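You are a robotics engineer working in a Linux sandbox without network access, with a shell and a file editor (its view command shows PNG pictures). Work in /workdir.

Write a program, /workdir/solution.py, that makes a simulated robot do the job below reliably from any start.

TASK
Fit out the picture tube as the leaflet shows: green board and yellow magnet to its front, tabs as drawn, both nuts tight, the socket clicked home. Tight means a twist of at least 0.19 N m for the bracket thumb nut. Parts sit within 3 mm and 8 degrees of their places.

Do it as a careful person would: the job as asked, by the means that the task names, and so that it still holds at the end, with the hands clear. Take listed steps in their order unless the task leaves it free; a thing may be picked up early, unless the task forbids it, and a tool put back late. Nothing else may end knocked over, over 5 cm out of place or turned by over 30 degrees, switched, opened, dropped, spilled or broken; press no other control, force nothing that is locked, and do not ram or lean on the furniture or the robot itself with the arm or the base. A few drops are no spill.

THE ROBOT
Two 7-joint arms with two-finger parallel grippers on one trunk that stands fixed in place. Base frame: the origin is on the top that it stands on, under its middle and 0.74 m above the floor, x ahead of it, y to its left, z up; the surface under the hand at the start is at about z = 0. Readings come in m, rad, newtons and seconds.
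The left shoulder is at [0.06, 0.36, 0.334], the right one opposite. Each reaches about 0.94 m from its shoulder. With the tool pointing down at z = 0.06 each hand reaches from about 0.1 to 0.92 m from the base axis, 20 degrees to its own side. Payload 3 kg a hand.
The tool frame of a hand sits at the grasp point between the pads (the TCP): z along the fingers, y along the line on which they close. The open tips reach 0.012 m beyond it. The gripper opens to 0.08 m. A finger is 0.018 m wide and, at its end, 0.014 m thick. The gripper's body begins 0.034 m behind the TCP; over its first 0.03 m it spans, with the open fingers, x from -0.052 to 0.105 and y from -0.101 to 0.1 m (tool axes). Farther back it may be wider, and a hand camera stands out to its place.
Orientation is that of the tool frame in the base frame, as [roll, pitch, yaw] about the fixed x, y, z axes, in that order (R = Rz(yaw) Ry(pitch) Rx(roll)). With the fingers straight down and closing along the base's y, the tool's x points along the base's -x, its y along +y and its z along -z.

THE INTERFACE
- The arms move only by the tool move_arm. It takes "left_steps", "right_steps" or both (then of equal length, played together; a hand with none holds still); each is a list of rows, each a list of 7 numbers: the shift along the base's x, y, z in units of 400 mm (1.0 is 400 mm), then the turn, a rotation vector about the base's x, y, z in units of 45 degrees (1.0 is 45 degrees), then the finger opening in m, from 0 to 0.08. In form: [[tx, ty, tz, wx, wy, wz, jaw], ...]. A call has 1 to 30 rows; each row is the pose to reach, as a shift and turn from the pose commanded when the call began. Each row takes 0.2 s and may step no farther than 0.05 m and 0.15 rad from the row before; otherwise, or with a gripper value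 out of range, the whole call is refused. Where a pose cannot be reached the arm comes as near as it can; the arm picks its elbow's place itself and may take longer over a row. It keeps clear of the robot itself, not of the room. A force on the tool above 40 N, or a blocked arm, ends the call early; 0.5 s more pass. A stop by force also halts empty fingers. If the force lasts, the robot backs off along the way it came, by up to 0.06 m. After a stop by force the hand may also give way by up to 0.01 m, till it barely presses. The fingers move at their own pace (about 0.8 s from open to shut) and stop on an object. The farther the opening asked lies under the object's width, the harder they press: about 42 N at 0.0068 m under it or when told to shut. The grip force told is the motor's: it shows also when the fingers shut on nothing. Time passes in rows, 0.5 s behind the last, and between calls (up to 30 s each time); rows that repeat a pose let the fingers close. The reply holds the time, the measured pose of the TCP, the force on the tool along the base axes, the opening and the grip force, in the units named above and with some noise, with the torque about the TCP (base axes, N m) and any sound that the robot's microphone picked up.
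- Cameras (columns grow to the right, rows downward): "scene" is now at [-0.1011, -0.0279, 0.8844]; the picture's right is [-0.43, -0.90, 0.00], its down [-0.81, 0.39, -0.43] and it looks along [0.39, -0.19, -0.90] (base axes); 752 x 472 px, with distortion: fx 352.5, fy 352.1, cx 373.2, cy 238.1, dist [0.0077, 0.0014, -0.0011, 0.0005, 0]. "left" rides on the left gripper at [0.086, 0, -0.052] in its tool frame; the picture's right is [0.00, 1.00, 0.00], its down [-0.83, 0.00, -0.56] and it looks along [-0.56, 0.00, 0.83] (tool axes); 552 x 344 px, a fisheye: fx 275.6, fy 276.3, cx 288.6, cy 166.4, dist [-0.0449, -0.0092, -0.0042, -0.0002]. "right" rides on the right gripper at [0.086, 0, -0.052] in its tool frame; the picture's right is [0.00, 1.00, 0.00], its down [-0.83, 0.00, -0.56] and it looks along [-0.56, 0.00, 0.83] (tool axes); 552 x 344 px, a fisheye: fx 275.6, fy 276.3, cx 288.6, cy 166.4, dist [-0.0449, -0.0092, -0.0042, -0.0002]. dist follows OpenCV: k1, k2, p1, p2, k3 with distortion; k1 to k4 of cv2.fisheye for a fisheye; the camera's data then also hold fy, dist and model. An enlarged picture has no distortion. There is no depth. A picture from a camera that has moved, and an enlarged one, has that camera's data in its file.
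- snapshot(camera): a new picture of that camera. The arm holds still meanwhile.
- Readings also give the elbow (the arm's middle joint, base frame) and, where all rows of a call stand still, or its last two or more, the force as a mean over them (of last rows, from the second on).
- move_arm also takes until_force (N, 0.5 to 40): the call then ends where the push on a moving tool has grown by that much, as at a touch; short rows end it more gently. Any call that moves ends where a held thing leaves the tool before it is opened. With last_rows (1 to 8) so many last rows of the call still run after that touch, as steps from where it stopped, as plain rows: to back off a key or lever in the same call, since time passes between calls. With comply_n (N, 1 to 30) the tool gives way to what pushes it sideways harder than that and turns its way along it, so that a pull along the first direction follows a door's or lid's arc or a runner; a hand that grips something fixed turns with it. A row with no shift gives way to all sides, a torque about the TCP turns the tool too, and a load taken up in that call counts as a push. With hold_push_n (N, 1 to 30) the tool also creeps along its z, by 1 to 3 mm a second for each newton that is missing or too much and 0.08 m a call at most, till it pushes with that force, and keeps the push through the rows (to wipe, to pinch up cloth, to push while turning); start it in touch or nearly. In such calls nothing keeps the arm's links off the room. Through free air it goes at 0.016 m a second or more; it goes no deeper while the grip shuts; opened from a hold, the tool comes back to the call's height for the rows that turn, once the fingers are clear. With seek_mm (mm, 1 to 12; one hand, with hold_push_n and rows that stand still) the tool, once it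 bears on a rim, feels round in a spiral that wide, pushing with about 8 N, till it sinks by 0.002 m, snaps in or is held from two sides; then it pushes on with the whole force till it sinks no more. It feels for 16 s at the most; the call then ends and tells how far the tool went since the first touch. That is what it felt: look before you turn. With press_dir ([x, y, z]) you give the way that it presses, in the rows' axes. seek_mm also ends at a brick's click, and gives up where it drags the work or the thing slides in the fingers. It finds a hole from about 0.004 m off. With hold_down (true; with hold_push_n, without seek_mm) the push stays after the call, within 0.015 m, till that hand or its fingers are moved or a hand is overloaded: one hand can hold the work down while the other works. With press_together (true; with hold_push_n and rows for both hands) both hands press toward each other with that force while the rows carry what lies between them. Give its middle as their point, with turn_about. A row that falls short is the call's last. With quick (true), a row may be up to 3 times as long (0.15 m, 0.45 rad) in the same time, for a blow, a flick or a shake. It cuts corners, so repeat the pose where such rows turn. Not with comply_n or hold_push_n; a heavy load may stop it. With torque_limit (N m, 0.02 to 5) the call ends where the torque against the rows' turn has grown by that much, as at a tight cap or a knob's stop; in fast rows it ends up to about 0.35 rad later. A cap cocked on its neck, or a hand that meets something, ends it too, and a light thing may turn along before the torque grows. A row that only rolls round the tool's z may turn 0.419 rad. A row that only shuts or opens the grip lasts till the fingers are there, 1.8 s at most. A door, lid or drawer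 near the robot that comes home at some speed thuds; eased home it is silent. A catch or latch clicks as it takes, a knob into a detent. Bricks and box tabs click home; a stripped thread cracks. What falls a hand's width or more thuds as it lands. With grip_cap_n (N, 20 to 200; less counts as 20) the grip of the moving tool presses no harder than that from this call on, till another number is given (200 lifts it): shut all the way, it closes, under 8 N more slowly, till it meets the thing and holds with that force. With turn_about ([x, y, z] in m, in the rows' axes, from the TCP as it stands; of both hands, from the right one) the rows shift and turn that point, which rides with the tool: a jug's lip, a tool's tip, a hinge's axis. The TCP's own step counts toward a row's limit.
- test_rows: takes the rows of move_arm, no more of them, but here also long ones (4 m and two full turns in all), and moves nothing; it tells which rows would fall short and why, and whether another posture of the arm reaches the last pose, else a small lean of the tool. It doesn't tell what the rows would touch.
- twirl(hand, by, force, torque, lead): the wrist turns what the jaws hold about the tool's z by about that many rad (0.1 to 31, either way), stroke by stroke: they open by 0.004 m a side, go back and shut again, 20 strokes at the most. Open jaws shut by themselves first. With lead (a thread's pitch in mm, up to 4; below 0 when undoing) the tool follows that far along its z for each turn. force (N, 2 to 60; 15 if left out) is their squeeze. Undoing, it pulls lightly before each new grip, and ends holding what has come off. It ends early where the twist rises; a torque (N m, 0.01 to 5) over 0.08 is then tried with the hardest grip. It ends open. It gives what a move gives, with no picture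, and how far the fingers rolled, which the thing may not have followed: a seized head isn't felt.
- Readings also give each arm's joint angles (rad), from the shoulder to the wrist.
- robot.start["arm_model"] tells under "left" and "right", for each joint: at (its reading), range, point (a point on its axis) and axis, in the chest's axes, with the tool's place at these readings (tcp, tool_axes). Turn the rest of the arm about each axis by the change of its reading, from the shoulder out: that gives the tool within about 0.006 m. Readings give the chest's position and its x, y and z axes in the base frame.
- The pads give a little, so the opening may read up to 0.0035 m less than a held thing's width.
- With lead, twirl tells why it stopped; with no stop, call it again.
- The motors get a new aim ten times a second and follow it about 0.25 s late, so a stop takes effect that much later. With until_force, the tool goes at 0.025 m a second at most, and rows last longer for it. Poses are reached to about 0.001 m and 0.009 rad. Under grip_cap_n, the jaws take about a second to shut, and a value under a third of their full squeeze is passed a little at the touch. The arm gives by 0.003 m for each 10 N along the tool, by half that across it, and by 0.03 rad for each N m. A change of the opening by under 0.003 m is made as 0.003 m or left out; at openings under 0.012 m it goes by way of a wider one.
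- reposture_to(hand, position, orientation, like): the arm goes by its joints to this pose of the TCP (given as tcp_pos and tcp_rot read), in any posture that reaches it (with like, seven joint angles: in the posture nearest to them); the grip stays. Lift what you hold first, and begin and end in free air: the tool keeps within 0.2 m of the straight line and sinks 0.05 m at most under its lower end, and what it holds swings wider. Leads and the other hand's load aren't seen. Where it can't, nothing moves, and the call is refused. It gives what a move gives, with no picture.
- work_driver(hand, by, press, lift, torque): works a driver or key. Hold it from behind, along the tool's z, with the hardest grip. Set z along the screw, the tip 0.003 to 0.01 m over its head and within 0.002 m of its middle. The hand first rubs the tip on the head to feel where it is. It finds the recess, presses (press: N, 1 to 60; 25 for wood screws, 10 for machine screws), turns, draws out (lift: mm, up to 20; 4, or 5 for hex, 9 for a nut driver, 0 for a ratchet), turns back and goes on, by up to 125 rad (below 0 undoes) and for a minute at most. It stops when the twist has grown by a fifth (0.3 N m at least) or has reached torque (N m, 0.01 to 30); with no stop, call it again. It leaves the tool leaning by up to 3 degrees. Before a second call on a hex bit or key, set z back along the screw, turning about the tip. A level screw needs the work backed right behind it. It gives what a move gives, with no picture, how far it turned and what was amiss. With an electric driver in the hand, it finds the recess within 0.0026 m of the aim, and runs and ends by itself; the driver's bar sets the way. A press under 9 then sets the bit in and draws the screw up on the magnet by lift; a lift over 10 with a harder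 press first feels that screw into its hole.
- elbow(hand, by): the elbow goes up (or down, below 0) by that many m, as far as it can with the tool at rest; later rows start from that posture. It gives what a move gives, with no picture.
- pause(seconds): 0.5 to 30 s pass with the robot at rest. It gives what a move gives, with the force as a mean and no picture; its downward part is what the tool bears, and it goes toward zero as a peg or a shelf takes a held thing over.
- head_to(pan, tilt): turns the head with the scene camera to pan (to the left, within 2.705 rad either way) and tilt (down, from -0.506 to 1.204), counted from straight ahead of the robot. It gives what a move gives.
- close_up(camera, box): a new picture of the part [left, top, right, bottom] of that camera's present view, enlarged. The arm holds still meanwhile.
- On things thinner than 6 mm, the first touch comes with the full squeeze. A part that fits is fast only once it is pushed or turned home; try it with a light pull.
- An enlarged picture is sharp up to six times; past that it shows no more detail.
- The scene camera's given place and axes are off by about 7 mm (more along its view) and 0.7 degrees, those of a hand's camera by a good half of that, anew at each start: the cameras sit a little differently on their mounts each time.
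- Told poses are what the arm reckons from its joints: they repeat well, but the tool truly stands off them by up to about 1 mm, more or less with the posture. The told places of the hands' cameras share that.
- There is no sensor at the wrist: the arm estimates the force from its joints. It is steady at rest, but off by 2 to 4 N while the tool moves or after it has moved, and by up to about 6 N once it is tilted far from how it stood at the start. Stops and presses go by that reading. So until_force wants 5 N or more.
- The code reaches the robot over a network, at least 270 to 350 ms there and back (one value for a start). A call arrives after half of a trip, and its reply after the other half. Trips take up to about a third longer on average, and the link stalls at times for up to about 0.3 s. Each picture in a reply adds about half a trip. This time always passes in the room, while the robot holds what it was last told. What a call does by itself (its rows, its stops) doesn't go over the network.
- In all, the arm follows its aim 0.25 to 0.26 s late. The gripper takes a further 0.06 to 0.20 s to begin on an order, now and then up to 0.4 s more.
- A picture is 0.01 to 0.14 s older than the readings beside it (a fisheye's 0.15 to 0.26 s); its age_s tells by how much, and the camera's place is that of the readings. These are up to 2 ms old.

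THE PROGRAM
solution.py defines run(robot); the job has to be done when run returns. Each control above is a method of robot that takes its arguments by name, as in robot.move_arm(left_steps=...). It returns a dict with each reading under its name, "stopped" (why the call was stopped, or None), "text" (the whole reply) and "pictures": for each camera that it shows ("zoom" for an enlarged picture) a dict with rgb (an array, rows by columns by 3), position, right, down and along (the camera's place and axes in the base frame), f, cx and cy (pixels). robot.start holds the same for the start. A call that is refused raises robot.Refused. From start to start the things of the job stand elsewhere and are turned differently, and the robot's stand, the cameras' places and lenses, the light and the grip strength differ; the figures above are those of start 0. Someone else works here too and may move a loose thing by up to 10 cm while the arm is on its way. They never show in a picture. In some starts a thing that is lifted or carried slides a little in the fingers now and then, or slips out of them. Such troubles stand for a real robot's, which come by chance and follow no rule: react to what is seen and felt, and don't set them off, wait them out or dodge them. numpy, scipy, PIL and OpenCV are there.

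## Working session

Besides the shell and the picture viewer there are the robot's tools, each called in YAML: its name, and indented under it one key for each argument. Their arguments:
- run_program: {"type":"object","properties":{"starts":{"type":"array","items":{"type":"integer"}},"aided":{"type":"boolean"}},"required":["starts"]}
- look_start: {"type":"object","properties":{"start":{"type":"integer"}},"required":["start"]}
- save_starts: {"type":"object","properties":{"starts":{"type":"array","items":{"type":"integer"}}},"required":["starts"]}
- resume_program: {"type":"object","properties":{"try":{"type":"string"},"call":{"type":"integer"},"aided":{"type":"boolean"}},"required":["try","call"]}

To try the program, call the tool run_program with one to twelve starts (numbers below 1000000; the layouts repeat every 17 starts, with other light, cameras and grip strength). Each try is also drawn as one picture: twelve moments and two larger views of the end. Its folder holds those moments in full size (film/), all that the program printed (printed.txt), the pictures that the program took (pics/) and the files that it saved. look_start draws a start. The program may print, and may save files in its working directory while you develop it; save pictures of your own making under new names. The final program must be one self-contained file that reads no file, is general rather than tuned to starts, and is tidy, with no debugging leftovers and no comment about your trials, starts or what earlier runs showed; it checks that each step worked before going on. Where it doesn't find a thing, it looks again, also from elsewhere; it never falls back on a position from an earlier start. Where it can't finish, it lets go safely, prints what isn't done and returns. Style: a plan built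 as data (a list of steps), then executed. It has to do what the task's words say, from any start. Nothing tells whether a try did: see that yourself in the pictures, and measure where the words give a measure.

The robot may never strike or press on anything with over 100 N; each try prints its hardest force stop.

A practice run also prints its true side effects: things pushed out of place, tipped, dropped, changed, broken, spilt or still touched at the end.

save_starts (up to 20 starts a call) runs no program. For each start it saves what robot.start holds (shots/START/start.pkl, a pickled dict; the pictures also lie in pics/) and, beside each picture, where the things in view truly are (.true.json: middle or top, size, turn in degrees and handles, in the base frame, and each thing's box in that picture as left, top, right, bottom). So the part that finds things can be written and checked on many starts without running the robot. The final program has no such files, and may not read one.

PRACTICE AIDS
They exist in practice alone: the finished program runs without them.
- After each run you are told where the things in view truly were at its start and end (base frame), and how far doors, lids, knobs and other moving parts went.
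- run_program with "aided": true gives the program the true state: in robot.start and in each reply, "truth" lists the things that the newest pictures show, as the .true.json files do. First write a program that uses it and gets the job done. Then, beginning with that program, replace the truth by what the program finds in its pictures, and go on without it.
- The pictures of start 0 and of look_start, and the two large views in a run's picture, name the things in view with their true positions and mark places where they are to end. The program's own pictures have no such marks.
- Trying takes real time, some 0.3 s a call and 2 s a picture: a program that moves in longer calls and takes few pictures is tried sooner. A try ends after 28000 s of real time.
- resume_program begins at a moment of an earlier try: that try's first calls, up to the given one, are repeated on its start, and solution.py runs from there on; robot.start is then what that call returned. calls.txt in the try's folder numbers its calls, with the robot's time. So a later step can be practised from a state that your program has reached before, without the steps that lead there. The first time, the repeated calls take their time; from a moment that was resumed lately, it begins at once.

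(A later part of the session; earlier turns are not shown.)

```bash
cd /workdir; sed -n '/^def run/,$p' runs/026_start15/solution.py; head -c 5000 runs/026_start15/printed.txt; echo; cat dev/r3.py
```

```text
def run(robot):
    J=resumed(robot,15,[(YOKE,.076,0),(BRACKET,.108,90)]); A=J.arm; A.jaw=0; A.robot=robot
    J.tube=level((0.257,-0.452,0),179*DEG)
    z=np.array([0,0,-1.]); o=np.zeros(3); p=A.T[:3,3].copy(); out=azimuth_of(p-J.tube[:3,3]); p[2]=0.132
    S=1.56; G=0.00010
    def still(jaw): return np.array(A.play([(o,o,jaw)]*3)['right_mean force'])*(1,1,0)
    def tr(): return [(t['centre'],t['yaw']) for t in robot.snapshot(camera='right')['truth'] if t['name'] in (NUT.name,'picture tube') and t['centre'][2]>0.05 and t['centre'][1]>-0.48]
    A.set_jaw(0.034); A.glide(tool_pose(p,out+S/2)); free=still(0.034); t0=time.time()
    F=(.25,.5,.75,1,1,1)
    for k in range(12):
        d0=still(0)-free; p0=A.T[:3,3]; w=A.width; q0=A.joints
        r=A.play([(d0*G*f,z*S*f,0) for f in F],torque_limit=0.25); st=A.stopped; a1=azimuth_of(A.T[:3,0]); t1=r['right_ft_torque'][2]; p1=A.T[:3,3]; q1=A.joints
        held=np.array(r.get('right_mean force',r['right_contact_force']))*(1,1,0)
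        d1=held-still(0.034); a2=azimuth_of(A.T[:3,0])
        back=wrap(out+S/2-a2) if st else S
        rows=[(d1*G*f,-z*back*f,0.034) for f in F[:-1]]
        for _ in range(1 if k<9 else 0):
            rows+=[(d1*G,-z*back,0)]+[(d1*G,z*(S*f-back),0) for f in F[:-1]]+[(d1*G,z*(S-back),0.034)]+[(d1*G,z*(S*(1-f)-back),0.034) for f in F[:-1]]
            rows+=rows[-12:]
        rows+=rows[-1:]
        r=A.play(rows); free=np.array(r.get('right_mean force',r['right_contact_force']))*(1,1,0); print('mean' if 'right_mean force' in r else 'nomean',end=' ')
        print(k,'%.0fs'%(time.time()-t0),'d0',d0[:2],'d1',d1[:2],p0,p1,'w',w,'spring %.2f'%(wrap(a1-a2)/0.03),'Tz',t1,(st or '')[:60],A.stopped,tr(),np.round(q1-q0,2),flush=True)
        if w<0.02: break
    A.glide(tool_pose(A.T[:3,3],out))
mean 0 23s d0 [0.62 0.69] d1 [-0.59  0.25] [ 0.2587 -0.3859  0.1322] [ 0.2582 -0.3859  0.132 ] w 0.0247 spring -0.03 Tz 0.0  None [([0.259, -0.386, 0.126], 0.0), ([0.257, -0.452, 0.086], -91.0)] [-0.38 -0.19  0.24 -0.06  0.4   0.07  1.06]
mean 1 54s d0 [0.34 0.7 ] d1 [-0.84  0.04] [ 0.2587 -0.3859  0.1322] [ 0.2582 -0.3859  0.132 ] w 0.0247 spring -0.03 Tz 0.01  None [([0.259, -0.386, 0.125], 90.0), ([0.258, -0.452, 0.086], -91.0)] [-0.39 -0.26  0.24 -0.08  0.48  0.11  0.96]
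mean 2 83s d0 [0.73 1.78] d1 [ 0.39 -0.2 ] [ 0.2587 -0.3855  0.132 ] [ 0.2585 -0.3854  0.1318] w 0.0245 spring 0.00 Tz -0.1  None [([0.259, -0.385, 0.124], 180.0), ([0.257, -0.451, 0.086], -91.0)] [-0.39 -0.25  0.24 -0.08  0.49  0.1   0.95]
mean 3 114s d0 [0.63 0.86] d1 [0.01 0.19] [ 0.2586 -0.3854  0.1323] [ 0.2585 -0.3855  0.132 ] w 0.0245 spring 0.00 Tz 0.11  None [([0.259, -0.385, 0.123], -90.0), ([0.257, -0.451, 0.086], -91.0)] [-0.38 -0.26  0.23 -0.08  0.48  0.11  0.96]
mean 4 146s d0 [ 0.95 -0.01] d1 [-0.35 -0.32] [ 0.2585 -0.3855  0.1323] [ 0.2585 -0.3855  0.132 ] w 0.0245 spring 0.00 Tz 0.03  None [([0.259, -0.385, 0.123], 1.0), ([0.257, -0.451, 0.086], -91.0)] [-0.39 -0.25  0.24 -0.08  0.48  0.11  0.96]
mean 5 184s d0 [-0.12  0.82] d1 [-0.31  0.34] [ 0.2585 -0.3854  0.1323] [ 0.2585 -0.3854  0.1321] w 0.0245 spring 0.00 Tz -0.09  None [([0.259, -0.385, 0.122], 91.0), ([0.257, -0.451, 0.086], -91.0)] [-0.38 -0.26  0.23 -0.09  0.49  0.11  0.94]
mean 6 221s d0 [ 0.72 -0.27] d1 [ 0.22 -0.52] [ 0.2585 -0.3853  0.1321] [ 0.2586 -0.3853  0.1319] w 0.0245 spring 0.00 Tz 0.03  None [([0.259, -0.385, 0.121], -179.0), ([0.257, -0.451, 0.086], -91.0)] [-0.38 -0.25  0.23 -0.08  0.48  0.11  0.96]
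mean 7 257s d0 [-0.5  -0.44] d1 [-0.04 -0.43] [ 0.2585 -0.3854  0.1318] [ 0.2585 -0.3853  0.1316] w 0.0245 spring 0.00 Tz 0.01  None [([0.259, -0.385, 0.12], -90.0), ([0.257, -0.451, 0.086], -91.0)] [-0.36 -0.26  0.22 -0.09  0.48  0.11  0.95]
mean 8 286s d0 [-0.59  0.88] d1 [ 1.43 -2.47] [ 0.2585 -0.3853  0.1321] [ 0.2585 -0.3858  0.1321] w 0.0245 spring -0.27 Tz 0.06 stopped in row 3 (right hand): the torque grew by the amount None [([0.259, -0.385, 0.12], -118.0), ([0.258, -0.451, 0.086], -91.0)] [-0.06 -0.07  0.03 -0.02  0.11  0.04  0.19]
mean 9 300s d0 [2.07 1.39] d1 [ 1.03 -0.52] [ 0.2592 -0.3851  0.1321] [ 0.2592 -0.3852  0.1322] w 0.0245 spring 0.00 Tz 0.22 stopped in row 2 (right hand): the torque grew by the amount None [([0.259, -0.385, 0.12], -118.0), ([0.258, -0.451, 0.086], -91.0)] [ 0.   -0.   -0.   -0.    0.    0.    0.01]
mean 10 317s d0 [-0.76  0.24] d1 [0.19 0.67] [ 0.2592 -0.3852  0.1321] [ 0.2588 -0.385   0.132 ] w 0.0245 spring 0.00 Tz 0.04 stopped in row 4 (right hand): the torque grew by the amount None [([0.259, -0.385, 0.12], -119.0), ([0.258, -0.451, 0.086], -91.0)] [-0.23 -0.18  0.13 -0.06  0.33  0.08  0.66]
mean 11 332s d0 [0.69 0.56] d1 [-1.   -0.31] [ 0.2589 -0.3848  0.1318] [ 0.2581 -0.3846  0.1316] w 0.0245 spring 0.00 Tz 0.19 stopped in row 2 (right hand): the torque grew by the amount None [([0.258, -0.385, 0.12], -118.0), ([0.257, -0.451, 0.086], -91.0)] [-0.01 -0.01  0.01  0.    0.01  0.01  0.06]

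def run(robot):
    J=resumed(robot,15,[]); A=J.arm; A.jaw=0
    def tr(tag):
        o=J.zoom((0.257,-0.451,0.175),0.035,tag); print([(t['centre'],t['yaw'],t['tilt'],t['foot_top_z']) for t in o['truth'] if t['name'] in (SOCKET.name,'picture tube')])
    def turn(a):
        c=np.array([0.258,-0.452,0]); A.glide(pose(c,UP*a)@pose(-c)@A.T)
    A.nudge(np.array([-0.0007,0.001,0])); turn(-6*DEG); tr('a')
    A.nudge(-UP*0.03,until_force=8,step=0.005); tr('b')
    for k in range(12):
        r=A.play([(-UP*0.0015,(0,0,0),0)]*3); print(r['right_mean force'])
        if r['right_mean force'][2]>30 or A.stopped: break
        if 'click' in r['text']: tr('click')
    tr('c')
    for k in range(16):
        r=A.play([(UP*0.0015,(0,0,0),0)]*3); print(r['right_mean force'])
        if r['right_mean force'][2]<-6 or A.stopped: break
    tr('d'); A.set_jaw(0.04); A.nudge(UP*0.03); tr('e')
```

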